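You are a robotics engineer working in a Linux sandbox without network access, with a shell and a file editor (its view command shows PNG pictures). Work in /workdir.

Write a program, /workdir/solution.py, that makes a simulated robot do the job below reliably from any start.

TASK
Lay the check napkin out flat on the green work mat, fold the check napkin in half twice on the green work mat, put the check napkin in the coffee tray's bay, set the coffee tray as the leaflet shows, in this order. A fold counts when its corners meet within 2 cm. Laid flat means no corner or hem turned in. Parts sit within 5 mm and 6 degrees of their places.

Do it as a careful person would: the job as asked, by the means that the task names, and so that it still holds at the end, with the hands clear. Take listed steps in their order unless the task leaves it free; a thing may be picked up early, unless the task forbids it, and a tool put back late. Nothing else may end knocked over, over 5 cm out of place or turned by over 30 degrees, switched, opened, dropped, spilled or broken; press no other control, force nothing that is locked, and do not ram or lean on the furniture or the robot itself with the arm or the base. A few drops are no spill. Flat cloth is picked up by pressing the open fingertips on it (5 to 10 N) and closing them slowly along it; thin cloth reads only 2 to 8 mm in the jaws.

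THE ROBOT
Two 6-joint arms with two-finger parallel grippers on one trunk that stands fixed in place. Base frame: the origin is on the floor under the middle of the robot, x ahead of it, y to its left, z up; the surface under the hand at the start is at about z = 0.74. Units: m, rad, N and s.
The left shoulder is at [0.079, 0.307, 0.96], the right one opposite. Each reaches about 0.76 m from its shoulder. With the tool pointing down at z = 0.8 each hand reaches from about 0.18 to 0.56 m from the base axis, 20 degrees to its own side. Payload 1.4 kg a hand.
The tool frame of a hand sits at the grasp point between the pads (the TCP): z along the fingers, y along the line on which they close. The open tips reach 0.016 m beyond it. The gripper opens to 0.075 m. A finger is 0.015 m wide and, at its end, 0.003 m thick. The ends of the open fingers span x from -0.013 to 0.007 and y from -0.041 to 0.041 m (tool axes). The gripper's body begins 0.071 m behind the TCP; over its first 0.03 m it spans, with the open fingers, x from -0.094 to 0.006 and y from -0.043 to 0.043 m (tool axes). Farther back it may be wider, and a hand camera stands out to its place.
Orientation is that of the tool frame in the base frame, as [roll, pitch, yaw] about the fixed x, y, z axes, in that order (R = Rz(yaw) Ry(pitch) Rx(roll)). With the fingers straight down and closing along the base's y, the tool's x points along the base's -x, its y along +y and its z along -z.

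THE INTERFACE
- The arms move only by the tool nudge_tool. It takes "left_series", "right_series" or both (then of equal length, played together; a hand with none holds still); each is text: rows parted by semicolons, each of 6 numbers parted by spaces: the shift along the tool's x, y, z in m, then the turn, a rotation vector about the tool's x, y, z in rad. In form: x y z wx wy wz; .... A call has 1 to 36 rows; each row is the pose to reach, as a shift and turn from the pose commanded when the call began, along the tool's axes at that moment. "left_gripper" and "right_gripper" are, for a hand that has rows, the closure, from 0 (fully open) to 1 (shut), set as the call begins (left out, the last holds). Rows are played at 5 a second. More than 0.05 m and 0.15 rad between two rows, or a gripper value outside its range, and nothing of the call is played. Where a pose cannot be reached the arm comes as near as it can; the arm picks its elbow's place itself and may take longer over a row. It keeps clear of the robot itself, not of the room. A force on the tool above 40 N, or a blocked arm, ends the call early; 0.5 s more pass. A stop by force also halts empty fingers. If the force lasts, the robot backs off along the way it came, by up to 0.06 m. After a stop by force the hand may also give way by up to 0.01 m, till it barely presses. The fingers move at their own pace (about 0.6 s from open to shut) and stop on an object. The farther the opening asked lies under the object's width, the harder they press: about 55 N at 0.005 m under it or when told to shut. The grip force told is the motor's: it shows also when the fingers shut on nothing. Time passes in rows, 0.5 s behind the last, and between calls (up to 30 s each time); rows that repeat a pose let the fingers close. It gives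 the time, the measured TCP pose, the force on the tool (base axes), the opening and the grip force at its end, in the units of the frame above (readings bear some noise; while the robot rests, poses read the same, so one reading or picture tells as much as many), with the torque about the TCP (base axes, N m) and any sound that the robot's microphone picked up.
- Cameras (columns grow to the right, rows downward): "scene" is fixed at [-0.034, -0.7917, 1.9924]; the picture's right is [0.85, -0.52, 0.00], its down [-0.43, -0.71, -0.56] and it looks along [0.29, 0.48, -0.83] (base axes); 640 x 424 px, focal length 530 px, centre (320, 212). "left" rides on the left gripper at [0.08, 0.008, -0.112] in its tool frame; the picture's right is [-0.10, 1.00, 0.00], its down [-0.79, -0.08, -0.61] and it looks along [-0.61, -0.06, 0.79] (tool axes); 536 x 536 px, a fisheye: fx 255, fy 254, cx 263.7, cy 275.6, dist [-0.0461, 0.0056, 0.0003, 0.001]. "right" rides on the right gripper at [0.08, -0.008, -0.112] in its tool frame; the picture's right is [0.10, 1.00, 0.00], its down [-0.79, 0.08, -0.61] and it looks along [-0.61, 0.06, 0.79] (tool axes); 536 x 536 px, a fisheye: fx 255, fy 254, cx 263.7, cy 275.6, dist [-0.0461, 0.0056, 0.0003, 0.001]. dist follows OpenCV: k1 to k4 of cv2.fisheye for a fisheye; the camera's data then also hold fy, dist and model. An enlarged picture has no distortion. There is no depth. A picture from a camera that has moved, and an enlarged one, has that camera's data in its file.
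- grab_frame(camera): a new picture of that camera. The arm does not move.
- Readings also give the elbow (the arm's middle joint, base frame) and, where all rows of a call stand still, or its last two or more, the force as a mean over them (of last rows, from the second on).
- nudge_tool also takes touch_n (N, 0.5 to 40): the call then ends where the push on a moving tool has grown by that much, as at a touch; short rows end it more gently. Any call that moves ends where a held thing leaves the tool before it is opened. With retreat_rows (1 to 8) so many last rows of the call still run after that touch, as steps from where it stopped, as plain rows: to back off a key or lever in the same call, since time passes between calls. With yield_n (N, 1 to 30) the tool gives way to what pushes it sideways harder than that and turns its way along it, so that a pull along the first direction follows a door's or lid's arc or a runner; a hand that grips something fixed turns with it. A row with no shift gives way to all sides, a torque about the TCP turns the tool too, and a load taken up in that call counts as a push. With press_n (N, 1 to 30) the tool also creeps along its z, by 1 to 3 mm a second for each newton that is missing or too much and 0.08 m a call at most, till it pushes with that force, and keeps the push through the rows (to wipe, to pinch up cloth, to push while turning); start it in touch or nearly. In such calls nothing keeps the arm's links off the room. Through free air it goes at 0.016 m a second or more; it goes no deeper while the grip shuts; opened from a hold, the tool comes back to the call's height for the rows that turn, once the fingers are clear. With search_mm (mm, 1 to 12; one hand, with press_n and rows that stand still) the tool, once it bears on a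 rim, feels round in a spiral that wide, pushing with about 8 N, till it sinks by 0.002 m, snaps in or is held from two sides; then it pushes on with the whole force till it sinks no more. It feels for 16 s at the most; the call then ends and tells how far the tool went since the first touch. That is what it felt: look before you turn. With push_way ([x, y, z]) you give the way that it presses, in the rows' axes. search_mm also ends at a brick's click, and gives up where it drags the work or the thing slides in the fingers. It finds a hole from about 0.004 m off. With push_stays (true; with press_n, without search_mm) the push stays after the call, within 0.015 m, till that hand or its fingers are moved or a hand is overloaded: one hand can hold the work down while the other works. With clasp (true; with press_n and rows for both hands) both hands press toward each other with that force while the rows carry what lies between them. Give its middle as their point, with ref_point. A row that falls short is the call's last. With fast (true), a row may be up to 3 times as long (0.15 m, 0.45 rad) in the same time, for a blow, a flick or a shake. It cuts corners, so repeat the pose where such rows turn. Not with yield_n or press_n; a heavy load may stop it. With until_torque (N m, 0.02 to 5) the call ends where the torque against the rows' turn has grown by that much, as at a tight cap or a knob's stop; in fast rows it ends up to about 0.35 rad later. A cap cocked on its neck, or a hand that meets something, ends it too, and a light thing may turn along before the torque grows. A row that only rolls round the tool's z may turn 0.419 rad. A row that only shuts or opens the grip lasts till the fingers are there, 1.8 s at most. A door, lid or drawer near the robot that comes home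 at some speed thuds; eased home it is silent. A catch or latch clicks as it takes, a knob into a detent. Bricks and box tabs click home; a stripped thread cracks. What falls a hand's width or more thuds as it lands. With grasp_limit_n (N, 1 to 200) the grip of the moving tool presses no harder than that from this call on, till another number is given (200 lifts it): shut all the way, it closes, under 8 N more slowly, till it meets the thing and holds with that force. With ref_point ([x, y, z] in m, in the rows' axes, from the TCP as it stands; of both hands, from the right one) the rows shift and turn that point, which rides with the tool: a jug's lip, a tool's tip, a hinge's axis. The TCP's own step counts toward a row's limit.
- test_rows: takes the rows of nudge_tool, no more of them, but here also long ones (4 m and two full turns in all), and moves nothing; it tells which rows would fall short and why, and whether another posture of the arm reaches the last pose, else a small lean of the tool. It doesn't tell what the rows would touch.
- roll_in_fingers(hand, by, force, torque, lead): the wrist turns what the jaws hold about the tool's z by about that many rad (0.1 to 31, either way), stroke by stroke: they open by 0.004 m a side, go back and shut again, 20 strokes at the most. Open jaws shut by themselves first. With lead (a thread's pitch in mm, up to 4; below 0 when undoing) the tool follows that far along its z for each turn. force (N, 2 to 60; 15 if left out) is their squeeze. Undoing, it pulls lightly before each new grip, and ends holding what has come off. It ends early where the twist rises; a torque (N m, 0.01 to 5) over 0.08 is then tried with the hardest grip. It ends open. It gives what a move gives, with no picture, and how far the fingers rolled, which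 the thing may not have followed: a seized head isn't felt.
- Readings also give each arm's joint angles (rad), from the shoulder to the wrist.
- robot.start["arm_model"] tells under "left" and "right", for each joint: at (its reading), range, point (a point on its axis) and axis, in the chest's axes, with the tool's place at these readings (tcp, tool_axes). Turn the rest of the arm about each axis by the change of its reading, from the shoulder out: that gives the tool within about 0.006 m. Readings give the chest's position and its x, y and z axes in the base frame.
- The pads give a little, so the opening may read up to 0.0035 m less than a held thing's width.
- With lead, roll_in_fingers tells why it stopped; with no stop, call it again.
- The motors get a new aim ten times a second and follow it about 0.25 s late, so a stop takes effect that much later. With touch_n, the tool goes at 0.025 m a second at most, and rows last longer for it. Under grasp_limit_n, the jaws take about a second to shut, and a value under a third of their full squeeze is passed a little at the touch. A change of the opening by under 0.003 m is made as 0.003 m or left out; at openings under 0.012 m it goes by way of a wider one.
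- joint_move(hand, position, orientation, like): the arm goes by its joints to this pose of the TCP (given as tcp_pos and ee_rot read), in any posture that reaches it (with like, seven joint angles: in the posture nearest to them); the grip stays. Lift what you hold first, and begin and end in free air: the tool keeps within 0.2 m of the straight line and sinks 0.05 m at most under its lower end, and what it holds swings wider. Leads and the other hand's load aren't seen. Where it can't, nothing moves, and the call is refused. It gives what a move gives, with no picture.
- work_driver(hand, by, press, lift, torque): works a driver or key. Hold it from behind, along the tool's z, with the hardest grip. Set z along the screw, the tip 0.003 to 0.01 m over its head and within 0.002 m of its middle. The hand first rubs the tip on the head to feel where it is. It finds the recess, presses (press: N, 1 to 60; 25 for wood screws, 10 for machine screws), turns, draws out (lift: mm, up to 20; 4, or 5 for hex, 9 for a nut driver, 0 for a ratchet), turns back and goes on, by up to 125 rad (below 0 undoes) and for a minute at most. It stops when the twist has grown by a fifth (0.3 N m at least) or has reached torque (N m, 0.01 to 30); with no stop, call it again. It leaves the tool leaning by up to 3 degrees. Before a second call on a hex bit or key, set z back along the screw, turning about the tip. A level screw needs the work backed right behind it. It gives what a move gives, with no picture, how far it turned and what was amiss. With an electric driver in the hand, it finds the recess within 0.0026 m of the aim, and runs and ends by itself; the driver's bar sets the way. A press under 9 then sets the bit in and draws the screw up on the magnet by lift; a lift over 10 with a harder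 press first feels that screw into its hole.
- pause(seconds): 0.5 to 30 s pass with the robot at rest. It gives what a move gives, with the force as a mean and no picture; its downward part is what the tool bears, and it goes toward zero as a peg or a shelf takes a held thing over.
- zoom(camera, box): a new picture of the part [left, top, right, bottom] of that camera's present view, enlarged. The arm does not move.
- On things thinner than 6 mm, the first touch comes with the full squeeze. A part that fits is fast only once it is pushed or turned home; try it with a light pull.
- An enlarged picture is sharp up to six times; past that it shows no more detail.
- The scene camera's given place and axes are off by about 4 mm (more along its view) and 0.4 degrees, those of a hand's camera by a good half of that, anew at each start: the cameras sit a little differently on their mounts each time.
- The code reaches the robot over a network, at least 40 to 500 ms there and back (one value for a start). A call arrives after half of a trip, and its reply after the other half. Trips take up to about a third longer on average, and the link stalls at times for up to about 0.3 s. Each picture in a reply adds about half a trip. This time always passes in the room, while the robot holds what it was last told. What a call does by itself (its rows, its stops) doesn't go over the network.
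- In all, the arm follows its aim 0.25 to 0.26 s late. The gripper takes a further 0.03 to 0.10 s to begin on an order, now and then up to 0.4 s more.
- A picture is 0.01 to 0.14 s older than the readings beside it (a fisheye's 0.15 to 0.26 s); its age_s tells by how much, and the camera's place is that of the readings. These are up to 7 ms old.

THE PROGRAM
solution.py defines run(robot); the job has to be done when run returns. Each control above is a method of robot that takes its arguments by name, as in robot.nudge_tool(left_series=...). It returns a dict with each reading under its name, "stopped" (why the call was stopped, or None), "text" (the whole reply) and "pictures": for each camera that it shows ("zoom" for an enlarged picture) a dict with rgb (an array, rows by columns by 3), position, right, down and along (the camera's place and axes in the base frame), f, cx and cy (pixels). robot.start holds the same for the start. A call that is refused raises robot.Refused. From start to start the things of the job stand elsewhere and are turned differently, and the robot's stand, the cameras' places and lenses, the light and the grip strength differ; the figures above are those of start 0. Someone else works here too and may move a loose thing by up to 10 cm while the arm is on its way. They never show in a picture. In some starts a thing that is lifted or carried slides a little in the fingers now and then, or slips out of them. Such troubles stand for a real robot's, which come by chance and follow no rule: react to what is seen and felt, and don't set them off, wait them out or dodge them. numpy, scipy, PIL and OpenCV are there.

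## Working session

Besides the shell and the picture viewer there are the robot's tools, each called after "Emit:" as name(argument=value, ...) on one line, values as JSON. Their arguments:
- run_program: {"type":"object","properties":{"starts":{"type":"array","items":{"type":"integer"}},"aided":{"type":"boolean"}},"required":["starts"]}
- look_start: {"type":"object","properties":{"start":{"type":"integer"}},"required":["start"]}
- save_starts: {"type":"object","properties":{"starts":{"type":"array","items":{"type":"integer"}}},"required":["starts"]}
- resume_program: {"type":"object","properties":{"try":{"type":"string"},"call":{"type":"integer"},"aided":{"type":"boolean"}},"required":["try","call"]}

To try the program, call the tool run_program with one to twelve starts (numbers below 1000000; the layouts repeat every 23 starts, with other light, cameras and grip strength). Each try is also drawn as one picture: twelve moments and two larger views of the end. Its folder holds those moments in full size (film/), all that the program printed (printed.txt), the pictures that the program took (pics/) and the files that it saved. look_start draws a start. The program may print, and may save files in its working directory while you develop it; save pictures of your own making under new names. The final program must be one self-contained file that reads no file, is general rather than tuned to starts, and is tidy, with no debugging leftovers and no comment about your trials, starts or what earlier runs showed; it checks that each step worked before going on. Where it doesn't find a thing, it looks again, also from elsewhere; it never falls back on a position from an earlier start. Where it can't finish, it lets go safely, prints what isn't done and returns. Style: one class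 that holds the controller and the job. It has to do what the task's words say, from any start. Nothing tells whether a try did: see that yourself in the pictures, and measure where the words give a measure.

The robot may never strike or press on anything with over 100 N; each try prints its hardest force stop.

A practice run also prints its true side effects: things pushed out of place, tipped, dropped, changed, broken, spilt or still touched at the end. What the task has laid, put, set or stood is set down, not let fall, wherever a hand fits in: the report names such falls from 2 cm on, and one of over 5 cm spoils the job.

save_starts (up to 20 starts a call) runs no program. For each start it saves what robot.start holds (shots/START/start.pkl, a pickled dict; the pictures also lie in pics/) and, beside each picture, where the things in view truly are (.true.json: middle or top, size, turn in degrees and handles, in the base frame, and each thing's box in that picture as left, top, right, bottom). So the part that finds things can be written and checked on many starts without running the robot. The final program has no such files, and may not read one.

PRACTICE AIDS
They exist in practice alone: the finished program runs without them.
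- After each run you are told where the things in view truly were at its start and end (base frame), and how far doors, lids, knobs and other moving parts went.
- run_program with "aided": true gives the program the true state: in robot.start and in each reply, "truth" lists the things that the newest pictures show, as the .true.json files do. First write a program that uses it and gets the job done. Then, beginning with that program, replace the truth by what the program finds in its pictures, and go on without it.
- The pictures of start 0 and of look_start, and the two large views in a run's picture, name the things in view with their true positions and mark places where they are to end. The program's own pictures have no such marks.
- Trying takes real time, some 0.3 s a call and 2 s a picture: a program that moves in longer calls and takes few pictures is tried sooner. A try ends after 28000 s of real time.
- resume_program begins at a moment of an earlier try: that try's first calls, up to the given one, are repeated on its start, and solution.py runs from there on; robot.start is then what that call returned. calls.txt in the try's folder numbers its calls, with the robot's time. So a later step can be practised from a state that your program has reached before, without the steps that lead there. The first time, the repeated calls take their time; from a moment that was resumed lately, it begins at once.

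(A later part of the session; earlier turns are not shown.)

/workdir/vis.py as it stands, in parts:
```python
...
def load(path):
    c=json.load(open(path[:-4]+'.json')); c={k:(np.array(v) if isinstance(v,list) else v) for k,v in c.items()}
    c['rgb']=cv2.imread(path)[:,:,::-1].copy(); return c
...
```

```bash
cd /workdir && cat src/d_napkin.py src/l_cloth.py
```

```text
# ---------------------------------------------------------------- finding the napkin

def disc(radius):
    size = 2 * int(round(radius / CELL)) + 1
    return cv2.getStructuringElement(cv2.MORPH_ELLIPSE, (size, size))


def grown(mask, radius):
    """The mask grown by a radius, or shrunk where that is negative."""
    change = cv2.dilate if radius > 0 else cv2.erode
    return change(mask.astype(np.uint8), disc(abs(radius))) > 0


def blurred(image, sigma):
    return cv2.GaussianBlur(image.astype(np.float32), (0, 0), sigma / CELL)


def unhidden(view, points):
    """Which points lie in the picture and clear of the camera's own gripper."""
    pixels = project(view, points)
    free = ((pixels > 0) & (pixels < np.array(view["rgb"].shape[1::-1]) - 1)).all(-1)
    if "hand" in view:
        tip, axes = view["hand"]
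        eye = (view["position"] - tip) @ axes
        rays = (points - view["position"]) @ axes
        x, y, _ = np.moveaxis(eye + rays * (-eye[2] / np.maximum(rays[..., 2:], 1e-3)), -1, 0)
        beside = np.abs(y) - view["opening"] / 2
        past = 0.009 - x
        free &= (past < 0) | (beside > 0.006 + 0.7 * past) | ((beside < -0.004 - 0.1 * past) & (past < 0.1))
    return free


def cloth_mask(rgb, free):
    """The largest patch of red and white check on the green mat."""
    green = free & (greenness(rgb) > 0.06)
    if green.sum() < 500:
        return np.zeros_like(free)
    red, blue = (tint - np.median(tint[green]) for tint in tints(rgb))
    light = free * rgb[..., 0] / np.median(rgb[green, 0])
    spots = (red - blurred(np.clip(red, 0.25, 1), 0.008) > 0.1) & (red > 0.5) & (red + 2 * blue > 0.4)
    spots = grown(grown(spots & (light > 0.55), -0.002), 0.002)
    white = (light > 1.35) | (free & (rgb[..., 0] > 245))
    rough = grown(spots, 0.026) & (red > 0.12) & (white | ((light > 0.5) & (red > 0.3)))
    count, labels = cv2.connectedComponents(grown(grown(rough, -0.004), 0.004).astype(np.uint8))
    votes = np.bincount(labels[spots], minlength=count + 1)[1:]
    if votes.max() < 40:
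        return np.zeros_like(free)
    rough = binary_fill_holes(grown(grown(rough & grown(labels == 1 + votes.argmax(), 0.008), 0.004), -0.004))
    halfway = sum(change(rgb[..., 0], disc(0.008)) for change in (cv2.erode, cv2.dilate)) / 2
    mask = binary_fill_holes(grown(rough, -0.004) | (rough & (rgb[..., 0] > halfway)))
    return blurred(mask, 0.002) > 0.5


def within(pose, half, places):
    """Which places lie in a rectangle of these half sides."""
    return (np.abs(unplaced(pose, places)) < half).all(-1)


def weave_of(rgb, mask, places):
    """A complex field: its angle is four times the weave's heading, its size tells how plain
    the check is there (near one where the cloth lies flat)."""
    weight = blurred(mask, 0.016) + 1e-3
    red = tints(rgb)[0]
    red = mask * (red - blurred(mask * red, 0.016) / weight)
    headings = np.arange(0, 180, 7.5)
    phases = [2 * np.pi / CHECK * places @ way(heading) for heading in headings]
    waves = np.array([np.hypot(blurred(red * np.cos(p), 0.016), blurred(red * np.sin(p), 0.016)) for p in phases])
    pairs = waves[:12] * waves[12:]
    field = np.tensordot(np.exp(4j * np.radians(headings[:12])), pairs, 1)
    return field / (0.55 * blurred(red ** 2, 0.016) * weight + 1e-6)


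def read_napkin(view, middle, off_limits, half=0.29):
    """What a view shows of the napkin round a place, or None. Off_limits lists rectangles."""
    places = grid(middle, half, CELL)
    rgb = from_above(view, places, TABLE + 0.002)
    free = unhidden(view, at_height(places, TABLE))
    for pose, sides in off_limits:
        free &= ~within(pose, sides, places)
    mask = cloth_mask(rgb, free) & free
    contours = cv2.findContours(mask.astype(np.uint8), cv2.RETR_EXTERNAL, cv2.CHAIN_APPROX_NONE)[0]
    if mask.sum() * CELL ** 2 < 0.003:
        return None
    cells = max(contours, key=len)[:, 0, ::-1]
    free[[0, -1]] = free[:, [0, -1]] = False
    return {"places": places, "rgb": rgb, "free": free, "mask": mask, "outline": places[tuple(cells.T)],
            "cut": grown(~free, 0.004)[tuple(cells.T)], "middle": places[mask].mean(0),
            "area": mask.sum() * (CELL / NAPKIN) ** 2, "weave": weave_of(rgb, mask, places),
            "depth": cv2.distanceTransform(mask.astype(np.uint8), cv2.DIST_L2, 5) * CELL - CELL / 2}


def looked_up(napkin, name, places):
    """The values of one of the napkin's maps at places."""
    cells = np.rint((places - napkin["places"][0, 0]) / CELL).astype(int)
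    return napkin[name][tuple(np.moveaxis(np.clip(cells, 0, len(napkin["mask"]) - 1), -1, 0))]


def tips_of(napkin):
    """The outline's outer vertices, anticlockwise."""
    hull = cv2.convexHull(napkin["outline"].astype(np.float32))
    return cv2.approxPolyDP(hull, 0.007, True)[:, 0].astype(float)


def hems_of(napkin):
    """Stretches of the outline along which the cloth lies flat with its weave running that way.
    Gives the worth of each and, near its two ends, a place to pinch and the hem's heading there;
    the cloth lies to the left of that heading."""
    hems, outline = [], napkin["outline"]
    for start, end in permutations(tips_of(napkin), 2):
        span, along = length(end - start), unit(end - start)
        inward = along @ about_z(-90)[:2, :2]
        ahead, deep = (outline - start) @ along, (outline - start) @ inward
        if not 0.6 * NAPKIN < span < 1.15 * NAPKIN or deep.min() < -0.04:
            continue
        run = np.arange(0, span, CELL)
        line = start + run[:, None] * along
        depths = np.arange(-0.042, 0.04, CELL / 2)
        inset = depths[looked_up(napkin, "mask", line[:, None] + depths[:, None] * inward).argmax(1)]
        edge = line + np.convolve(np.pad(inset, 10, "edge"), np.full(21, 1 / 21), "valid")[:, None] * inward
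        headings = heading_of(np.gradient(edge, axis=0))
        weave = looked_up(napkin, "weave", edge + 0.02 * inward) * np.exp(-4j * np.radians(headings))
        fit = (weave / np.maximum(np.abs(weave), 0.6)).real - 0.04 * np.maximum(np.abs(wrap(headings - heading_of(along))) - 12, 0)
        # The sides that meet the hem tell where its corners are, even if these are turned in.
        first, last = (2 * outermost(ahead[deep < 0.045]) - outermost(ahead[deep < 0.09]) for outermost in (np.min, np.max))
        ends = [np.where((run > 0.02) & (run < span - 0.02), np.minimum(fit, 0.5) - 15 * np.abs(run - wanted), -9).argmax()
                for wanted in (min(first, 0) + STUB, max(last, span) - STUB)]
        if fit[ends].min() > 0 and ends[1] - ends[0] > 0.16 / CELL:
            worth = (run[ends[1]] - run[ends[0]]) * (fit[ends].min() + np.maximum(fit, 0).mean()) / 2
            hems.append((worth, [(edge[i] + 0.008 * inward, headings[i] + np.degrees(np.angle(weave[i])) / 4) for i in ends]))
    return sorted(hems, key=lambda hem: -hem[0])


def quadrangle(napkin):
    """The four corners (anticlockwise) where the outline's sides meet, how far the cloth falls
    short of each, and how far the outline strays from its sides."""
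    outline = napkin["outline"]
    corners = cv2.boxPoints(cv2.minAreaRect(outline.astype(np.float32))).astype(float)
    corners = corners[np.argsort(heading_of(corners - corners.mean(0)))]
    for _ in range(2):
        sides = np.roll(corners, -1, 0) - corners
        normals = unit(sides) @ about_z(90)[:2, :2]
        offsets = outline[:, None] - corners
        off, run = (offsets * normals).sum(2), (offsets * unit(sides)).sum(2)
        inner = (run > 0.02) & (run < length(sides) - 0.02) & (np.abs(off).argmin(1)[:, None] == range(4))
        if inner.sum(0).min() < 8:
            return corners, np.ones(4), 1.0
        lines = np.array([cv2.fitLine(outline[own].astype(np.float32), cv2.DIST_L1, 0, 1e-4, 1e-4)[:, 0]
                          for own in inner.T], float)
        normals = lines[:, :2] @ about_z(90)[:2, :2]
        levels = (normals * lines[:, 2:]).sum(1)
        corners = np.array([np.linalg.lstsq(normals[[i - 1, i]], levels[[i - 1, i]], rcond=None)[0] for i in range(4)])
    return corners, length(outline[:, None] - corners).min(0), np.abs(off[inner]).max()


def side_middles(napkin):
    corners = quadrangle(napkin)[0]
    return (corners + np.roll(corners, 1, 0)) / 2


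def halving_thread(napkin, heading):
    """Both ends, the right one first, of the thread that halves the napkin and runs about this
    way. It is followed by the pattern, so that skew and wrinkles don't mislead."""
    places, mask = napkin["places"], napkin["mask"]
    red = tints(napkin["rgb"])[0]
    red = mask * (red - blurred(mask * red, 0.016) / (blurred(mask, 0.016) + 1e-3))
    rate = 2 * np.pi / CHECK
    across = max(way(heading + 90 + np.arange(-8, 8.1, 0.5)),
                 key=lambda direction: abs((red * np.exp(-1j * rate * places @ direction)).sum()))
    wave = red * np.exp(-1j * rate * places @ across)
    wave = (blurred(wave.real, 0.016) + 1j * blurred(wave.imag, 0.016)) / wave.sum()
    counted = {**napkin, "count": places @ across + np.angle(wave) / rate}
    outline = napkin["outline"]
    count = looked_up(counted, "count", outline)
    aside = (outline - napkin["middle"]) @ way(heading)
    ahead = (outline - napkin["middle"]) @ across
    half = np.mean([np.median(count[(np.abs(aside) < 0.09) & (side * ahead > 0)]) for side in (-1, 1)])
    return [outline[(side * aside > 0) & (np.abs(count - half) < 0.008)].mean(0) for side in (-1, 1)]


def shift_between(before, after, place, reach=0.04):
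    """How far the cloth round a place lies shifted in a later reading, and the share that fits."""
    def marks(napkin, places):
        red = tints(looked_up(napkin, "rgb", places))[0]
        mask = looked_up(napkin, "mask", places)
        return (mask * (1 + 0.25 * np.tanh((red - np.median(red[mask])) / 0.15)) if mask.any() else mask).astype(np.float32)

    small, large = grid(place, 0.19, CELL), grid(place, 0.19 + reach, CELL)
    old, new = marks(before, small), marks(after, large)
    old_free, new_free = (looked_up(n, "free", p).astype(np.float32) for n, p in ((before, small), (after, large)))
    weight = old_free * (0.06 + np.exp(-(length(small - place) / 0.07) ** 2)).astype(np.float32)
    squares, overlap, count = (cv2.matchTemplate(a * new_free, b * weight, cv2.TM_CCORR) for a, b in
                               ((new ** 2, 1), (new, old), (1, old ** 2)))
    shifts = grid((0, 0), reach, CELL)
    fit = 2 * overlap / (squares + count + 0.02 * (weight * old ** 2).sum() + 1e-6)
    merit = fit - length(shifts) ** 2 * 10
    near = np.maximum(merit - merit.max() + 0.004, 0) * (length(shifts - shifts.reshape(-1, 2)[merit.argmax()]) < 0.005)
    return np.tensordot(near, shifts, 2) / near.sum(), fit.flat[merit.argmax()]

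    # ------------------------------------------------------------ handling the napkin

    def read_napkin(self, view, middle, half=0.29):
        off_limits = [(self.tray, TRAY_HALF + 0.008), (self.crockery, CROCKERY_HALF + 0.008)]
        return read_napkin(view, middle, off_limits, half)

    def find_napkin(self):
        """Look at the napkin from above, and from elsewhere till a view shows all of it."""
        work = self.work + [NAPKIN / 2, 0]
        place, best = self.napkin_at, None
        for hand, z, back, aside in (("right", 1.04, 0.12, 0), ("right", 1.08, 0.12, -0.15), ("left", 1.06, 0.12, 0.1),
                                     ("left", 1.08, 0.18, 0.25), ("right", 1.08, 0.18, -0.3)):
            place = place if best or place is self.napkin_at and not aside else work + [0, aside]
            self.travel({h: self.viewpoint(h, place, z, back) if h == hand else self.parked(h) for h in HANDS}, hold=1)
            napkin = self.read_napkin(self.look(hand), place)
            if napkin and (not best or napkin["area"] > best["area"] or napkin["cut"].sum() < 8):
                best, place = napkin, napkin["middle"]
                if napkin["cut"].sum() < 8:
                    break
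        if not best:
            raise Trouble("the napkin isn't found")
        self.napkin_at = best["middle"]
        return best

    def refined(self, hand, napkin, place):
        """A place on the napkin, corrected by a close look from the hand that hovers over it."""
        closer = self.read_napkin(self.look(hand), place, 0.25)
        ahead = -0.012 * self.goal[hand][1][:2, 0]
        shift, fit = shift_between(napkin, closer, place + ahead) if closer else (np.zeros(2), 0)
        self.pr("SHIFT", hand, shift, fit)
        if fit < 0.7 or length(shift) > 0.035:
            raise Trouble("the napkin has moved")
        return place + shift

    def holds_cloth(self, hand):
        return 0.0007 < self.width(hand) < 0.02

    def press_on_cloth(self, grips, shifts=None, opening=None):
        """Press the fingertips on the mat. The arms give a little toward their shoulders."""
        poses = {}
        for hand, (place, *stance) in grips.items():
            place = place + 0.002 * unit(place - self.shoulder(hand)) + (shifts[hand] if shifts else 0)
            poses[hand] = standing(place, 0.002, *stance)
        self.move(poses, pace=0.015, opening=opening, push=dict.fromkeys(grips, -7 * UP), slips=True)

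    def work_jaws(self, grips, start, end, outward):
        """Take the pressed jaws from one opening to another, while each hand moves so that only
        its outward fingertip slides."""
        for width in np.linspace(start, end, 5)[1:]:
            shifts = {hand: (width - start) / 2 * outward[hand] for hand in grips}
            self.press_on_cloth(grips, shifts, dict.fromkeys(grips, width) if end > start else None)
            if end < start:
                self.jaws(dict.fromkeys(grips, width), grasp_limit_n=30, slips=True)

    def hover(self, grips, opening):
        """Go over grips, which map a hand to (place, heading, lean[, tilt]), to look closely."""
        poses = {hand: standing(place, 0.085, *stance) for hand, (place, *stance) in grips.items()}
        self.travel({**{hand: self.parked(hand) for hand in HANDS}, **poses},
                    opening=dict.fromkeys(grips, opening), hold=1)

    def pinch(self, napkin, grips, outward=None):
        """Pinch up the napkin at the grips over which the hands hover. With outward, only the
        fingertip on that side slides."""
        grips = {hand: (self.refined(hand, napkin, place), *stance) for hand, (place, *stance) in grips.items()}
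        self.move({hand: standing(place, 0.022, *stance) for hand, (place, *stance) in grips.items()}, pace=0.03)
        self.settle(grips, within=0.002, tries=2)
        self.press_on_cloth(grips)
        self.snap("press")
        if outward:
            self.work_jaws(grips, SCOOP, 0, outward)
        for limit in (30, 200):
            self.jaws(dict.fromkeys(grips, 0), grasp_limit_n=limit, slips=True)
        self.snap("shut")
        self.move({hand: self.raised(hand, TABLE + 0.012) for hand in grips}, pace=0.01, slips=True)
        self.pr("W", [self.width(hand) for hand in grips])
< truncated lines 275-331 >
....015, 0), (run - 0.03 - 0.7 * spare, drop - 0.015 - 0.2 * spare, 0),
                 (0.058 + 0.5 * spare, 0.055, 0)]
        if stubs:
            swing = np.clip(span - 0.178, 0, 0.052)
            steps += [(0.03, 0.042, 0), (0.012, 0.034, 0), (0.01, 0.02, 0.7 * swing), (0.008, 0.008, swing),
                      (0.008, 0.004, swing), (0, 0.004, 0)]
        else:
            steps += [(0.008 + 0.5 * spare, 0.02, 0), (0.004, 0.012, 0), (0, 0.006, 0)]
        tilted = rotation(np.radians(tilt) * np.cross(UP, np.r_[back, 0]))
        poses = [{hand: (tip, tilted @ axes if z < 0.06 else axes)
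                  for hand, (tip, axes) in self.held(grips, end + short * back, z, span - slack).items()}
                 for short, z, slack in steps]
        self.move(poses[0], pace=0.035, hold=3)
        for part, pace in ((poses[1:5], 0.028), (poses[5:], 0.007)) if stubs else ((poses[1:], 0.028),):
            self.move({hand: [pose[hand] for pose in part] for hand in HANDS}, pace=pace)
        self.snap("down")

    def grips_near(self, hand, napkin, tip, line):
        """Grips on a tip of the outline, as (cost, (place, heading, lean)). A pinch takes best
        where it closes along the weave with both fingertips on the cloth."""
        places = napkin["places"][napkin["mask"] & (length(napkin["places"] - tip) < 0.06)]
        places = places[np.argsort(length(places - tip))]
        weave = looked_up(napkin, "weave", places).mean()
        inward = unit(places.mean(0) - tip)
        options = [(tip + 0.02 * inward, heading_of(inward) + turn, cost)
                   for turn, cost in ((0, 50), (180, 55), (45, 75), (-45, 75), (90, 90), (-90, 90))]
        for heading in np.degrees(np.angle(weave)) / 4 + np.arange(0, 360, 90) if abs(weave) > 0.4 else ():
            feet = placed(np.r_[0, 0, heading], [[-0.006, 0.02], [0.01, 0.02], [-0.006, -0.02], [0.01, -0.02]])
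            fits = looked_up(napkin, "depth", places[:, None] + feet).min(1) > 0.005
            if fits.any() and length(places[fits.argmax()] - tip) < 0.048:
                options.append((places[fits.argmax()], heading, 12 * abs(np.sin(np.radians(heading - line)))))
        grips = []
        for place, heading, cost in sorted(options, key=lambda option: option[2]):
            stance = len(grips) < 3 and self.stance(
                hand, place, [(heading + turn, abs(turn)) for turn in (0, 10, -10)], most_lean=40)
            for lean in (stance[1], stance[1] + 20) if stance else ():
                if lean <= 40:
                    grips.append((cost + 0.7 * lean, (place, stance[0], lean)))
        return grips

    def has_room(self, grips):
        """Whether the hands can take these grips and carry the napkin by them."""
        span = length(grips["left"][0] - grips["right"][0])
        poses = [{hand: standing(place, z, *stance) for hand, (place, *stance) in grips.items()} for z in (0, 0.11)]
        poses.append(self.held(grips, self.work + [0.15, 0], 0.33, span - PINCH))
        return span > 0.12 and all(self.room(pose, spare=0.025) > 0.008 for pose in poses)

    def hem_grips(self, napkin, tried):
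        """Grips that close along the best far hem near its two ends, or None. Hems near the places
        in tried come last."""
        plans = []
        for worth, ends in hems_of(napkin) if napkin["area"] > 0.37 else ():
            grips = {}
            for hand, (place, heading) in zip(HANDS, ends[::-1]):
                stance = self.stance(hand, place, [(heading - 90 + turn, abs(turn)) for turn in (0, 10, -10)])
                if stance and abs(wrap(heading - 90)) < 65:
                    grips[hand] = place, *stance
            if len(grips) == 2 and self.has_room(grips):
                middle = (ends[0][0] + ends[1][0]) / 2
                cost = sum(0.1 * abs(heading) + 0.2 * lean for _, heading, lean in grips.values())
                cost += sum(25 * (length(middle - place) < 0.07) for place in tried)
                plans.append((500 * worth - cost, len(plans), grips))
                self.pr("  hem", round(500 * worth), round(cost), [(g[0].round(3), round(g[1]), g[2]) for g in grips.values()])
        return max(plans)[2] if plans and max(plans)[0] > 0 else None

    def tip_grips(self, napkin, tried):
        """Grips on both ends of the napkin's longest reach that the hands can get at."""
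        pairs = [(length(left - right) - 0.1 * abs(unit(left - right)[0])
                  - sum(0.2 * (length((left + right) / 2 - place) < 0.03) for place in tried), left, right)
                 for left, right in permutations(tips_of(napkin), 2) if left[1] > right[1]]
        for _, left, right in sorted(pairs, key=lambda pair: -pair[0]):
            line = heading_of(left - right)
            choices = product(self.grips_near("left", napkin, left, line), self.grips_near("right", napkin, right, line))
            for choice in sorted(choices, key=lambda choice: choice[0][0] + choice[1][0]):
                grips = dict(zip(HANDS, (grip for _, grip in choice)))
                if self.has_room(grips):
                    return grips
        raise Trouble("the napkin is out of reach")

    def hang(self, grips, middle):
        """Lift the napkin and draw it taut between the hands. Gives their distance."""
        over = np.array([self.work[0] + 0.15, middle])
        span = min(self.span() - 0.006, 0.28)
        self.travel(self.held(grips, over, 0.345, span), height=TABLE + 0.15, pace=0.035)
        while span < 0.34 and span - self.span() < 0.006:
            span += 0.008 if span < 0.25 else 0.015
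            self.move(self.held(grips, over, 0.345, span))
        self.pr("SPAN", span, self.span())
        self.nap("hang")
        return self.span() - 0.003

    def spread_by_tips(self, napkin, grips):
        """Lift the heap by two tips and draw it out toward the robot. Gives where it was held."""
        self.hover(grips, PINCH)
        self.pinch(napkin, grips)
        span = self.hang(grips, self.work[1])
        end = self.work + [0.026, 0]
        self.lay(grips, self.work + [0.36, 0], end, 0.24 if span > 0.3 else 0.3, span, 30)
        self.let_go()
        return end

    def spread_by_hem(self, napkin, grips):
        """Lift the napkin by a hem, lay it down with the same face up and stroke out the pinches.
        Gives where it was held."""
        left, right = (grips[hand][0] for hand in HANDS)
        self.hover(grips, PINCH)
        self.pinch(napkin, {"left": grips["left"]})
        tip, axes = self.goal["left"]
        self.move({"left": (at_height(tip[:2] + 0.015 * unit(right - left), TABLE + 0.04), axes)}, pace=0.015)
        self.pinch(napkin, {"right": grips["right"]})
        span = self.hang(grips, self.work[1])
        start, end = self.work - [0.05, 0], self.work + [0.31, 0]
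        down = {}
        for hand in HANDS:
            place = end + SIDE[hand] * span / 2 * way(90)
            down[hand] = place, *(self.stance(hand, place, [(0, 0), (-10 * SIDE[hand], 10)], (TABLE, TABLE + 0.05)) or (0, 45))
        self.lay(grips, start, end, 0.32, span, max(lean for _, _, lean in down.values()) - 10, stubs=True)
        self.press_on_cloth(down)
        self.work_jaws(down, 0, PINCH + 0.002, {hand: SIDE[hand] * way(90) for hand in HANDS})
        self.snap("ironed")
        self.move({hand: self.raised(hand) for hand in HANDS})
        return end

    def spread(self, napkin):
        """One pass toward lying flat: by a hem if one can be had, else by two tips."""
        grips, spread = self.hem_grips(napkin, self.tried), self.spread_by_hem
        if not grips:
            grips, spread = self.tip_grips(napkin, self.tried), self.spread_by_tips
        self.tried = self.tried[-3:] + [(grips["left"][0] + grips["right"][0]) / 2]
        self.tried = [spread(napkin, grips)]
        self.napkin_at = self.work + [NAPKIN / 2, 0]

    def fold_lengthwise(self, napkin):
        """Pinch up both ends of the middle line, lift the napkin by them and lay it down double."""
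        middles = side_middles(napkin)
        first = (middles @ way(90)).argmax()
        right, left = halving_thread(napkin, heading_of(middles[first] - middles[first - 2]))
        line = heading_of(left - right)
        grips = {hand: (end - SIDE[hand] * 0.012 * way(line), line + 90 + 90 * SIDE[hand], 10)
                 for hand, end in zip(HANDS, (left, right))}
        self.hover(grips, PINCH)
        self.pinch(napkin, grips)
        left, right = (self.goal[hand][0][:2] for hand in HANDS)
        span = length(left - right)
        self.move(self.held(grips, (left + right) / 2, 0.205, span, line), pace=0.025)
        self.pr("SPAN", span, self.span())
        self.nap("hang")
        self.lay(grips, self.fold_at + [0.255, 0], self.fold_at, 0.175, span, -25)
        self.let_go(0.02)
        self.napkin_at = self.fold_at + [NAPKIN / 4, 0]

    def fold_over(self, napkin):
        """Carry the left end of the doubled napkin over onto the right one, turning the hand with
        it. The grip leaves the hem curled back, so that is smoothed out."""
        hand = "right"
        end, start = sorted(side_middles(napkin), key=lambda middle: middle[1])[::3]
        across, heading = unit(end - start), heading_of(start - end) - 90
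        landing = end - (PLEAT + 0.002) * across
        self.hover({hand: (landing, heading)}, SCOOP)
        landing = self.refined(hand, napkin, landing)
        grip = self.scoop(napkin, start, across, heading)
        radius = length(landing - grip) / 2
        self.move({hand: [standing(grip + (1 - np.cos(np.radians(angle))) / 2 * (landing - grip),
                                   0.013 + 0.85 * radius * np.sin(np.radians(angle)) ** 1.3, heading,
                                   tilt=np.interp(angle, [60, 160], [0, 55]))
                          for angle in (15, 35, 60, 90, 120, 145, 165, 180)]}, pace=0.02)
        self.jaws({hand: 0.016})
        tip, axes = self.goal[hand]
        self.move({hand: (tip - 0.07 * axes[:, 2] + 0.02 * UP, axes)}, pace=0.02)
        self.lay4("out")
        for aside in (0.055, 0, -0.055):
            self.smooth(landing + PLEAT * across + aside * way(heading), heading)
        self.napkin_at = end - NAPKIN / 4 * across

    def smooth(self, hem, heading):
        """Hold the napkin down near its fold with the left hand, and wipe its top half out to the
        right, past a place on its hem, with one fingertip of the right hand."""
        def pin(z):
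            return standing(hem + 0.145 * way(heading + 90), z, heading, tilt=-45)

        def wipe(short, z):
            return standing(hem + (short - JAW / 2) * way(heading + 90), z, heading, tilt=-6)

        self.travel({"left": pin(0.03), "right": wipe(0.095, 0.05)}, TABLE + 0.06, opening={"left": 0, "right": JAW})
        self.move({"left": pin(0.003)}, pace=0.015, push={"left": -9 * UP})
        self.move({"right": [wipe(0.095, 0.024), wipe(0.095, 0.002), wipe(-0.012, 0.002)]}, pace=0.013)
        self.move({hand: self.raised(hand, TABLE + 0.06) for hand in HANDS})
        self.lay4("smoothed")

    def put_in_bay(self, napkin):
        """Take the folded napkin by its far hems, turn it to the right and draw it over the rim
        into the bay. Held by its hems, its layers can't shift."""
        hand = "right"
        folds, hems = sorted(side_middles(napkin), key=lambda middle: middle[0])[::3]
        heading = heading_of(hems - folds) + 90
        grip = self.scoop(napkin, hems, unit(folds - hems), heading)
        self.travel({hand: standing(grip + [0.01, 0], 0.06, heading)}, TABLE + 0.06, pace=0.022)
        left = way(self.tray[2] + 90)
        end = placed(self.tray, [BAY, 0]) - (NAPKIN / 4 - PLEAT) * left
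        rim = end + 0.19 * left
        turned = grip + min(length(rim - grip) / 2, 0.1) * unit(rim - grip) + [0.03, 0]
        self.move({hand: [standing(turned, 0.06, (heading + 2 * self.tray[2]) / 3)] + [
            standing(place, z, self.tray[2]) for place, z in ((rim, 0.06), (end + 0.04 * left, 0.06), (end, 0.026))]},
            pace=0.022)
        self.jaws({hand: 0.06})
        self.move({hand: self.raised(hand)})

    def folds_in(self, napkin):
        """How many even folds the napkin's outline shows, or None where it isn't neat."""
        corners, short, stray = quadrangle(napkin)
        sides = np.sort(length(corners - np.roll(corners, 1, 0)))
        self.pr("QUAD area %.2f" % napkin["area"], corners.round(3).tolist(), "short", short.round(3), "stray %.3f" % stray, "sides", sides.round(3))
        for folds, (parts, leeway) in enumerate((([1, 1, 1, 1], 0.01), ([2, 2, 1, 1], 0.012), ([2, 2, 2, 2], 0.016))):
            if max(short.max(), stray) < leeway and np.abs(sides - NAPKIN / np.array(parts)).max() < leeway + 0.007:
                return folds
        return None

    def release_napkin(self):
        """After a failed step: set the napkin down, open the jaws and take the hands apart."""
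        apart = 0.02 * unit((self.pose("left")[0] - self.pose("right")[0]) * [1, 1, 0])
        if self.room(self.goal) < 0.03:
            self.attempt(self.move, {hand: (tip + SIDE[hand] * apart, axes) for hand, (tip, axes) in self.goal.items()})
        holding = {hand: (at_height(tip, min(tip[2], TABLE + 0.03)), axes)
                   for hand, (tip, axes) in self.goal.items() if self.holds_cloth(hand)}
        if holding:
            self.attempt(self.move, holding, pace=0.03)
        self.attempt(self.let_go)
        self.withdraw()

    def clear_the_mat(self):
        """Choose where to work, clear of the crockery, and slide the coffee tray to the right of it."""
        crockery = placed(self.crockery, CROCKERY_HALF * np.array([[1, -1], [-1, -1]]))[:, 1].min()
        self.work = np.array([max(self.mat_edge + 0.035, 0.295), min(0.0, crockery - 0.25)])
        x = max(self.mat_edge + 0.03, 0.305)
        self.fold_at = np.array([x, min(self.work[1], np.sqrt(0.512 ** 2 - (x + 0.066) ** 2) - 0.415)])
        self.napkin_at = self.work + [NAPKIN / 2, 0]
        self.slide_tray(np.array([self.work[0] + 0.2, min(self.work[1] - 0.42, self.fold_at[1] - 0.39), 0]))

    def do_napkin(self):
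        """Flatten, fold and stow the napkin. A step that leaves it untidy starts this anew."""
        folds = None
        for _ in range(self.P.get("steps", 24)):
            try:
                napkin = self.find_napkin()
                seen = self.folds_in(napkin)
                folds = seen if seen == 0 or (folds is not None and seen in (folds, folds + 1)) else None
                self.lay4("folds %s" % folds)
                if folds == 2:
                    return self.put_in_bay(napkin)
                {None: self.spread, 0: self.fold_lengthwise, 1: self.fold_over}[folds](napkin)
            except Trouble as trouble:
                self.pr("FAILED", trouble)
                self.release_napkin()
        raise Trouble("the napkin doesn't come out neat")
```

```bash
cd /workdir && cat t43.py lib.py ex.py e.py mk.sh lr.sh; cat t44.py
```

```text
from lib import *
import time,sys
CROCKERY_FLOOR=TABLE+.005
PARTS={"tumbler":{"profile":[(0.002,0.0208),(0.075,0.0225)],"mouth":0,"tint":(-0.15,-0.03)},
 "pot":{"profile":[(0.002,0.0262),(0.05,0.027)],"mouth":0.0243,"tint":(0.15,-1.4)},
 "lid":{"profile":[(0.005,0.0265),(0.01,0.0268)],"mouth":0,"tint":(0.15,-1.4)},
 "beaker":{"profile":[(0.002,0.0242),(0.052,0.0255)],"mouth":0.0228,"tint":(-0.7,0.8)},
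 "pourer":{"profile":[(0.002,0.0203),(0.042,0.021),(0.066,0.0175)],"mouth":0.0148,"tint":(0,0)}}
def part_edges(kind,eye,feet):
    part=PARTS[kind]; (low,foot),(high,body),(top,lip)=(part["profile"][i] for i in (0,1,-1))
    side=np.degrees(np.arccos(np.minimum(body/length(eye[:2]-feet[:,:2]),1)))[:,None]
    arc=np.linspace(-1,1,15); rise=np.linspace(.1,.9,2+int(high/.01))
    pieces=[(side*arc,foot,low),(180+(180-side)*arc,lip,top)]+[(sign*side+0*rise,foot+rise*(body-foot),low+rise*(high-low)) for sign in(-1,1)]
    if part["mouth"]: pieces.append((0*side+np.arange(0,360,15),part["mouth"],top))
    angle,radius,height=(np.hstack([np.broadcast_to(piece[i],piece[0].shape) for piece in pieces]) for i in range(3))
    outward=at_height(way(angle+heading_of(eye-feet)[:,None]),0.0)
    return feet[:,None]+radius[...,None]*outward+height[...,None]*UP,outward
def feats(view,sigma=.7):
    rgb=cv2.GaussianBlur(view['rgb'].astype(np.float32),(0,0),sigma)
    return np.dstack([np.log(rgb.mean(-1)+8),*tints(rgb)])
def samp(F,px): return cv2.remap(F,px.astype(np.float32),None,cv2.INTER_LINEAR,borderValue=np.nan)
def across(view,F,kind,feet,step):
    pts,out=part_edges(kind,view['position'],feet)
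    return [samp(F,project(view,pts+s*step*out)) for s in(-1,1)],unhidden(view,pts)
def refine(view,F,kind,foot,reach=.008):
    for cell,half,step in((.0015,reach,.0015),(.0004,.002,.001)):
        c=at_height(grid(foot,half,cell).reshape(-1,2),foot[2]); (a,b),free=across(view,F,kind,c,step)
        s=np.nansum(free*np.sqrt(length((a-b)*[1,2,2])),1); foot=c[s.argmax()]
    return foot,s.max()/a.shape[1]
def truth_parts(t):
    t=t['things'] if isinstance(t,dict) else t
    return [(x['name'].split()[-1],A([*x['centre'][:2],x['foot_top_z'][0]])) for x in t if x['name'].split()[-1] in PARTS]
if __name__=='__main__':
  ims=[]
  for f in json.load(open('crockviews.json'))[-14:]:
    v=loadview(f); F=feats(v); ct=thing(v['truth'],'crockery tray'); P=A([*ct['centre'][:2],ct['yaw']+90])
    W=np.nanmedian(samp(F,project(v,at_height(placed(P,grid((0,0),(.16,.08),.005)),CROCKERY_FLOOR))).reshape(-1,3),0)
    print(f[5:-4],'white',W.round(2)); im=cv2.resize(np.ascontiguousarray(v['rgb'][...,::-1]),None,fx=3,fy=3,interpolation=cv2.INTER_CUBIC)
    for k,p in truth_parts(v['truth']):
        q,s=refine(v,F,k,p); (a,b),free=across(v,F,k,q[None],.002); a,b=a[0]-W,b[0]-W; n=len(a[:,0])-24*bool(PARTS[k]['mouth'])
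        print('  %-8s'%k,(1000*(q-p))[:2].round(1),'%.2f'%s,'in',np.nanmedian(a[:n],0).round(2),'out',np.nanmedian(b[:n],0).round(2),*(['mouth',np.nanmedian(a[n:],0).round(2),np.nanmedian(b[n:],0).round(2)] if n<len(a) else [])) if 'start4' in f or 'start5' in f or 'start0' in f or 'start2' in f else 0
        for u in (project(v,part_edges(k,v['position'],q[None])[0][0])+.5)*3: cv2.circle(im,tuple(int(x) for x in u),1,(0,0,255),-1)
    p=project(v,A(ct['centre'])).astype(int); x0,y0=np.clip(p-[90,110],0,536-220)*3; ims.append(im[y0:y0+630,x0:x0+540])
  mont(ims[-6:],3,'v/a.png',1,['']*6)
import glob,pickle,json
src=''.join(open(f).read() for f in sorted(glob.glob('/workdir/src/?_*.py')))
exec(src)
np.set_printoptions(precision=4,suppress=True,linewidth=170)
from mont import mont
A=np.array
def loadview(f):
    d=pickle.load(open(f,'rb')); d['rgb']=cv2.imdecode(d.pop('png'),1); return d
def things(st): return json.load(open(f'/workdir/shots/{st%23}/pics/000_scene.true.json'))['things']
def thing(t,n):
    t=t['things'] if isinstance(t,dict) else t
    r=[x for x in t if x['name']==n]; return r[0] if r else None
class Fake:
    def __init__(s,st): s.start=pickle.load(open(f'/workdir/shots/{st}/start.pkl','rb'))
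    def grab_frame(s,camera): return s.start
_lv=loadview
def loadview(f):
    d=_lv(f)
    if d['camera']!='scene': d.setdefault('opening',d['widths'][d['camera']])
    return d
def bgr(rgb): return np.ascontiguousarray(rgb[::-1,::-1,::-1]).astype(np.uint8)
def limits(v):
    out=[]
    for n,h in(('coffee tray',TRAY_HALF),('crockery tray',CROCKERY_HALF)):
        t=thing(v['truth'],n) if v.get('truth') else None
        if t: out.append((A([*t['centre'][:2],t['yaw']+90]),h+0.008))
    return out
def draw(n,k=1.5):
    rgb=n['rgb'].copy(); rgb[~n['free']]*=0.5; im=cv2.resize(bgr(rgb),None,fx=k,fy=k); top=n['places'][-1,-1]
    px=lambda p:tuple(int(x) for x in np.rint(((top-A(p)[:2])[::-1]/CELL+.5)*k-.5))
    return im,px
def begin(robot):
    j=Dev(robot); j.survey(); j.clear_the_mat(); return j
def guarded(j,f):
    try: f()
    except Exception as e:
        import traceback; j.pr('END',traceback.format_exc()[-900:])
def fold2(j,napkin,tilt=55,z=.013):
    hand="right"
    end,start=sorted(side_middles(napkin),key=lambda m:m[1])[::3]
    across=unit(end-start); heading=heading_of(start-end)-90
    landing=end-(PLEAT+.002)*across
    j.hover({hand:(landing,heading)},SCOOP); landing=j.refined(hand,napkin,landing)
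    grip=j.scoop(napkin,start,across,heading); radius=length(landing-grip)/2
    j.move({hand:[standing(grip+(1-np.cos(a))/2*(landing-grip),z+.85*radius*np.sin(a)**1.3,heading,0,tilt*np.clip(np.degrees(a)/100-.6,0,1))
        for a in np.radians([15,35,60,90,120,145,165,180])]},pace=.02)
    tip,axes=j.goal[hand]
    j.jaws({hand:.016})
    j.move({hand:(tip-.07*axes[:,2]+.02*UP,axes)},pace=.02)
    j.lay4('out')
    j.napkin_at=end-NAPKIN/4*across
    return landing+(PLEAT+.002)*across,across,heading
def stroke(j,start,across,heading,tilt):
    h='right'; stance=j.stance(h,start+.035*across,[(heading,0)],(TABLE,TABLE+.06)); stance=(*stance,-tilt)
    j.travel({h:standing(start,.035,*stance)},TABLE+.06,opening={h:0}); j.settle([h],within=.003,tries=1)
    j.press_on_cloth({h:(start,*stance)}); j.snap('pinned')
    j.work_jaws({h:(start,*stance)},0,.074,{h:across}); j.snap('stroked')
    j.move({h:j.raised(h,TABLE+.06)}); j.lay4('stroked')
def plough(j,end,aside,across,heading,z=-.002,back=.09):
    line=end+aside*way(heading); pin=line-.143*across
    P=lambda z:standing(pin,z,heading,0,-45)
    T=lambda s,z:standing(line+(s+.0375)*across,z+.004,heading,0,-6)
    j.pr('L room',j.room({'left':P(0),'right':T(-back,0)}),j.room({'left':P(.03),'right':T(-back,.05)}))
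    j.travel({'left':P(.03),'right':T(-back,.05)},TABLE+.06,opening={'left':0,'right':JAW})
    j.move({'left':P(.003)},pace=.015,push={'left':-9*UP})
    j.move({'right':[T(-back,.02),T(-back,z)]},pace=.015); j.snap('set')
    j.move({'right':T(-.03,z)},pace=.012); j.snap('mid')
    j.move({'right':T(.012,z)},pace=.012); j.snap('end')
    j.move({h:j.raised(h,TABLE+.06) for h in HANDS}); j.lay4('ploughed')
def run(robot):
    v=variant()
    j=resumed(robot,'/workdir/runs/082_start1/state_v24.pkl'); j.P={}
    def f():
        n=j.find_napkin(); j.lay4('start')
        end,across,heading=fold2(j,n); j.P={'snap':('right',)}
        if v==89:
            for back,aside in((.088,.05),(.07,0),(.065,-.055)): stroke(j,end-back*across+aside*way(heading),across,heading,3.5)
        else:
            for aside in (.05,-.04): plough(j,end,aside,across,heading)
        j.folds_in(j.find_napkin()); j.lay4('end')
    guarded(j,f)
#!/bin/bash
# usage: mk.sh experiment.py
cat src/?_*.py | sed '/^def run(robot)/,$d' > solution.py; cat src/dev.py $1 >> solution.py; python3 -m py_compile solution.py
#!/bin/bash
for d in $(for r in "$@"; do ls -d runs/${r}*; done); do echo == $d; grep -h "^L \|^TROUBLE\|SAVED [a-uw-z]\|^FAILED\|^SLANT\|^END\|^ATTEMPT${X:+\|$X}" $d/log.txt | cut -c1-${W:-170}; tail -n 2 $d/printed.txt | cut -c1-200; done
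from t43 import *
ims=[]
for f in json.load(open('crockviews.json'))[-14:][1::1]:
    if '064' in f and '14' not in f: continue
    v=loadview(f); F=feats(v,1.2); ct=thing(v['truth'],'crockery tray'); P=A([*ct['centre'][:2],ct['yaw']+90])
    W=np.nanmedian(samp(F,project(v,at_height(placed(P,grid((0,0),(.16,.08),.005)),CROCKERY_FLOOR))).reshape(-1,3),0)
    G=F-W; p=project(v,A(ct['centre'])).astype(int); x0,y0=np.clip(p-[90,90],0,536-200)
    im=np.dstack([128+G[...,2]*900,128-(G[...,1]+G[...,2])*900,128+G[...,1]*900]).clip(0,255).astype(np.uint8)
    ims.append(cv2.resize(im[y0:y0+190,x0:x0+170],None,fx=2,fy=2))
mont(ims,5,'v/a.png',1,['']*20)
```

```bash
cd /workdir && sed -n 72,138p src/l_cloth.py; python3 -c "
import json
t=json.load(open('shots/0/pics/000_scene.true.json'))
print(t.keys())
for x in t['things']: print(x)
for k in t:
    if k!='things': print(k,t[k])
"
```

```text
        for limit in (30, 200):
            self.jaws(dict.fromkeys(grips, 0), grasp_limit_n=limit, slips=True)
        self.snap("shut")
        self.move({hand: self.raised(hand, TABLE + 0.012) for hand in grips}, pace=0.01, slips=True)
        self.pr("W", [self.width(hand) for hand in grips])
        if not all(map(self.holds_cloth, grips)):
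            raise Trouble("a pinch came up empty")

    def scoop(self, napkin, edge, inward, heading):
        """Take all layers at an edge: one fingertip holds them down while the other, set on the
        mat beside them, pushes them up against it. Gives the place of the grip."""
        grips = {"right": (edge + (PLEAT - SCOOP / 2) * inward, heading, 0, 2.5 * inward @ way(heading + 90))}
        self.hover(grips, SCOOP)
        self.pinch(napkin, grips, {"right": -inward})
        return self.goal["right"][0][:2]

    def stroke_out(self, start, outward):
        """Pin the cloth at a place with one fingertip and stroke it outward with the other."""
        headings = [(heading_of(outward) + turn, 0) for turn in (-90, 90)]
        stances = {hand: self.stance(hand, start + 0.035 * outward, headings, (TABLE, TABLE + 0.06)) for hand in HANDS}
        hand = min(HANDS[::-1], key=lambda hand: stances[hand][1] if stances[hand] else 90)
        if not stances[hand]:
            raise Trouble("the napkin is out of reach")
        heading, lean = stances[hand]
        stance = heading, lean, self.P.get("tilt", 3.5) * outward @ way(heading + 90)
        self.travel({**{other: self.parked(other) for other in HANDS}, hand: standing(start, 0.035, *stance)},
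                    TABLE + 0.06, opening={hand: 0})
        self.settle([hand], within=0.003, tries=1)
        self.press_on_cloth({hand: (start, *stance)})
        self.snap("pinned")
        self.work_jaws({hand: (start, *stance)}, 0, 0.072, {hand: outward})
        self.snap("stroked")
        self.move({hand: self.raised(hand, TABLE + 0.06)})
        self.lay4("stroked")

    def let_go(self, opening=PINCH):
        self.jaws(dict.fromkeys(HANDS, opening))
        self.snap("open")
        self.move({hand: self.raised(hand) for hand in HANDS})

    def span(self):
        return length(self.pose("left")[0] - self.pose("right")[0])

    def held(self, grips, middle, z, span, along=90, lean=10):
        """Both hands' poses, with the line from the right to the left one turned to a heading."""
        turn = wrap(along - heading_of(grips["left"][0] - grips["right"][0]))
        poses = {}
        for hand, (_, heading, _) in grips.items():
            place = middle + SIDE[hand] * span / 2 * way(along)
            bearing = heading_of(place - self.shoulder(hand))
            heading = bearing + np.clip(wrap(heading - bearing) + turn, -103, 103)
            facing = -SIDE[hand] * way(along) @ way(heading)
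            poses[hand] = at_height(place, TABLE + z), pointing(heading, lean + facing * np.clip(250 * (0.24 - span), 0, 25))
        return poses

    def lay(self, grips, start, end, drop, span, tilt, stubs=False):
        """Lay what hangs by its drop from both hands, drawing it from one place to another. The
        fingertips tilt ahead, so that a hem can't roll under, or back, so that a fold lies even.
        Where stubs hang beside the grips, the hands swing inward as these land."""
        run, back = length(end - start), unit(start - end)
        spare = max(run - drop - 0.02, 0)
        steps = [(run, drop + 0.015, 0), (run - 0.03 - 0.7 * spare, drop - 0.015 - 0.2 * spare, 0),
                 (0.058 + 0.5 * spare, 0.055, 0)]
        if stubs:
            swing = np.clip(span - 0.178, 0, 0.052)
            steps += [(0.03, 0.042, 0), (0.012, 0.034, 0), (0.01, 0.02, 0.7 * swing), (0.008, 0.008, swing),
                      (0.008, 0.004, swing), (0, 0.004, 0)]
dict_keys(['time_s', 'things'])
{'name': 'check napkin', 'centre': [0.481, -0.065, 0.763], 'corners': [[0.481, 0.06, 0.743], [0.372, -0.16, 0.741], [0.421, -0.207, 0.742], [0.52, 0.063, 0.743]], 'top_z': 0.816, 'own_corners': [[0.52, 0.063, 0.743], [0.489, -0.054, 0.74], [0.372, -0.16, 0.741], [0.527, -0.074, 0.751]], 'lies_open': 0.2, 'box': [316, 163, 371, 243]}
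{'name': "coffee tray's bay", 'top': [0.476, -0.371, 0.746], 'size': [0.234, 0.224], 'yaw': -75.0}
{'name': 'coffee tray', 'centre': [0.567, -0.346, 0.75], 'size': [0.25, 0.43, 0.02], 'yaw': -75.0, 'tilt': 0, 'foot_top_z': [0.74, 0.76], 'box': [339, 182, 509, 340]}
{'name': 'blue coffee beaker', 'centre': [0.34, 0.325, 0.771], 'size': [0.054, 0.051, 0.052], 'yaw': -94.0, 'tilt': 0, 'foot_top_z': [0.745, 0.797], 'box': [227, 113, 245, 136]}
{'name': 'blue coffee beaker', 'centre': [0.419, 0.234, 0.771], 'size': [0.054, 0.051, 0.052], 'yaw': -94.0, 'tilt': 0, 'foot_top_z': [0.745, 0.797], 'box': [263, 121, 281, 144]}
{'name': 'cream pourer', 'centre': [0.504, 0.229, 0.778], 'size': [0.042, 0.042, 0.066], 'yaw': -94.0, 'tilt': 0, 'foot_top_z': [0.745, 0.811], 'box': [290, 110, 304, 134]}
{'name': 'small tumbler', 'centre': [0.51, 0.313, 0.782], 'size': [0.047, 0.045, 0.075], 'yaw': -94.0, 'tilt': 0, 'foot_top_z': [0.745, 0.82], 'box': [277, 90, 293, 116]}
{'name': 'small tumbler', 'centre': [0.589, 0.223, 0.782], 'size': [0.047, 0.045, 0.075], 'yaw': -94.0, 'tilt': 0, 'foot_top_z': [0.745, 0.82], 'box': [314, 98, 329, 123]}
{'name': 'yellow sugar pot', 'centre': [0.425, 0.319, 0.77], 'size': [0.054, 0.054, 0.05], 'yaw': -94.0, 'tilt': 0, 'foot_top_z': [0.745, 0.795], 'box': [252, 104, 270, 127]}
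{'name': 'sugar pot lid', 'centre': [0.335, 0.24, 0.759], 'size': [0.054, 0.054, 0.028], 'yaw': -94.0, 'tilt': 0, 'foot_top_z': [0.745, 0.773], 'box': [239, 140, 257, 154]}
{'name': 'crockery tray', 'centre': [0.465, 0.274, 0.746], 'size': [0.19, 0.36, 0.012], 'yaw': -94.0, 'tilt': 0, 'foot_top_z': [0.74, 0.752], 'box': [217, 88, 337, 166]}
time_s 0.0
```

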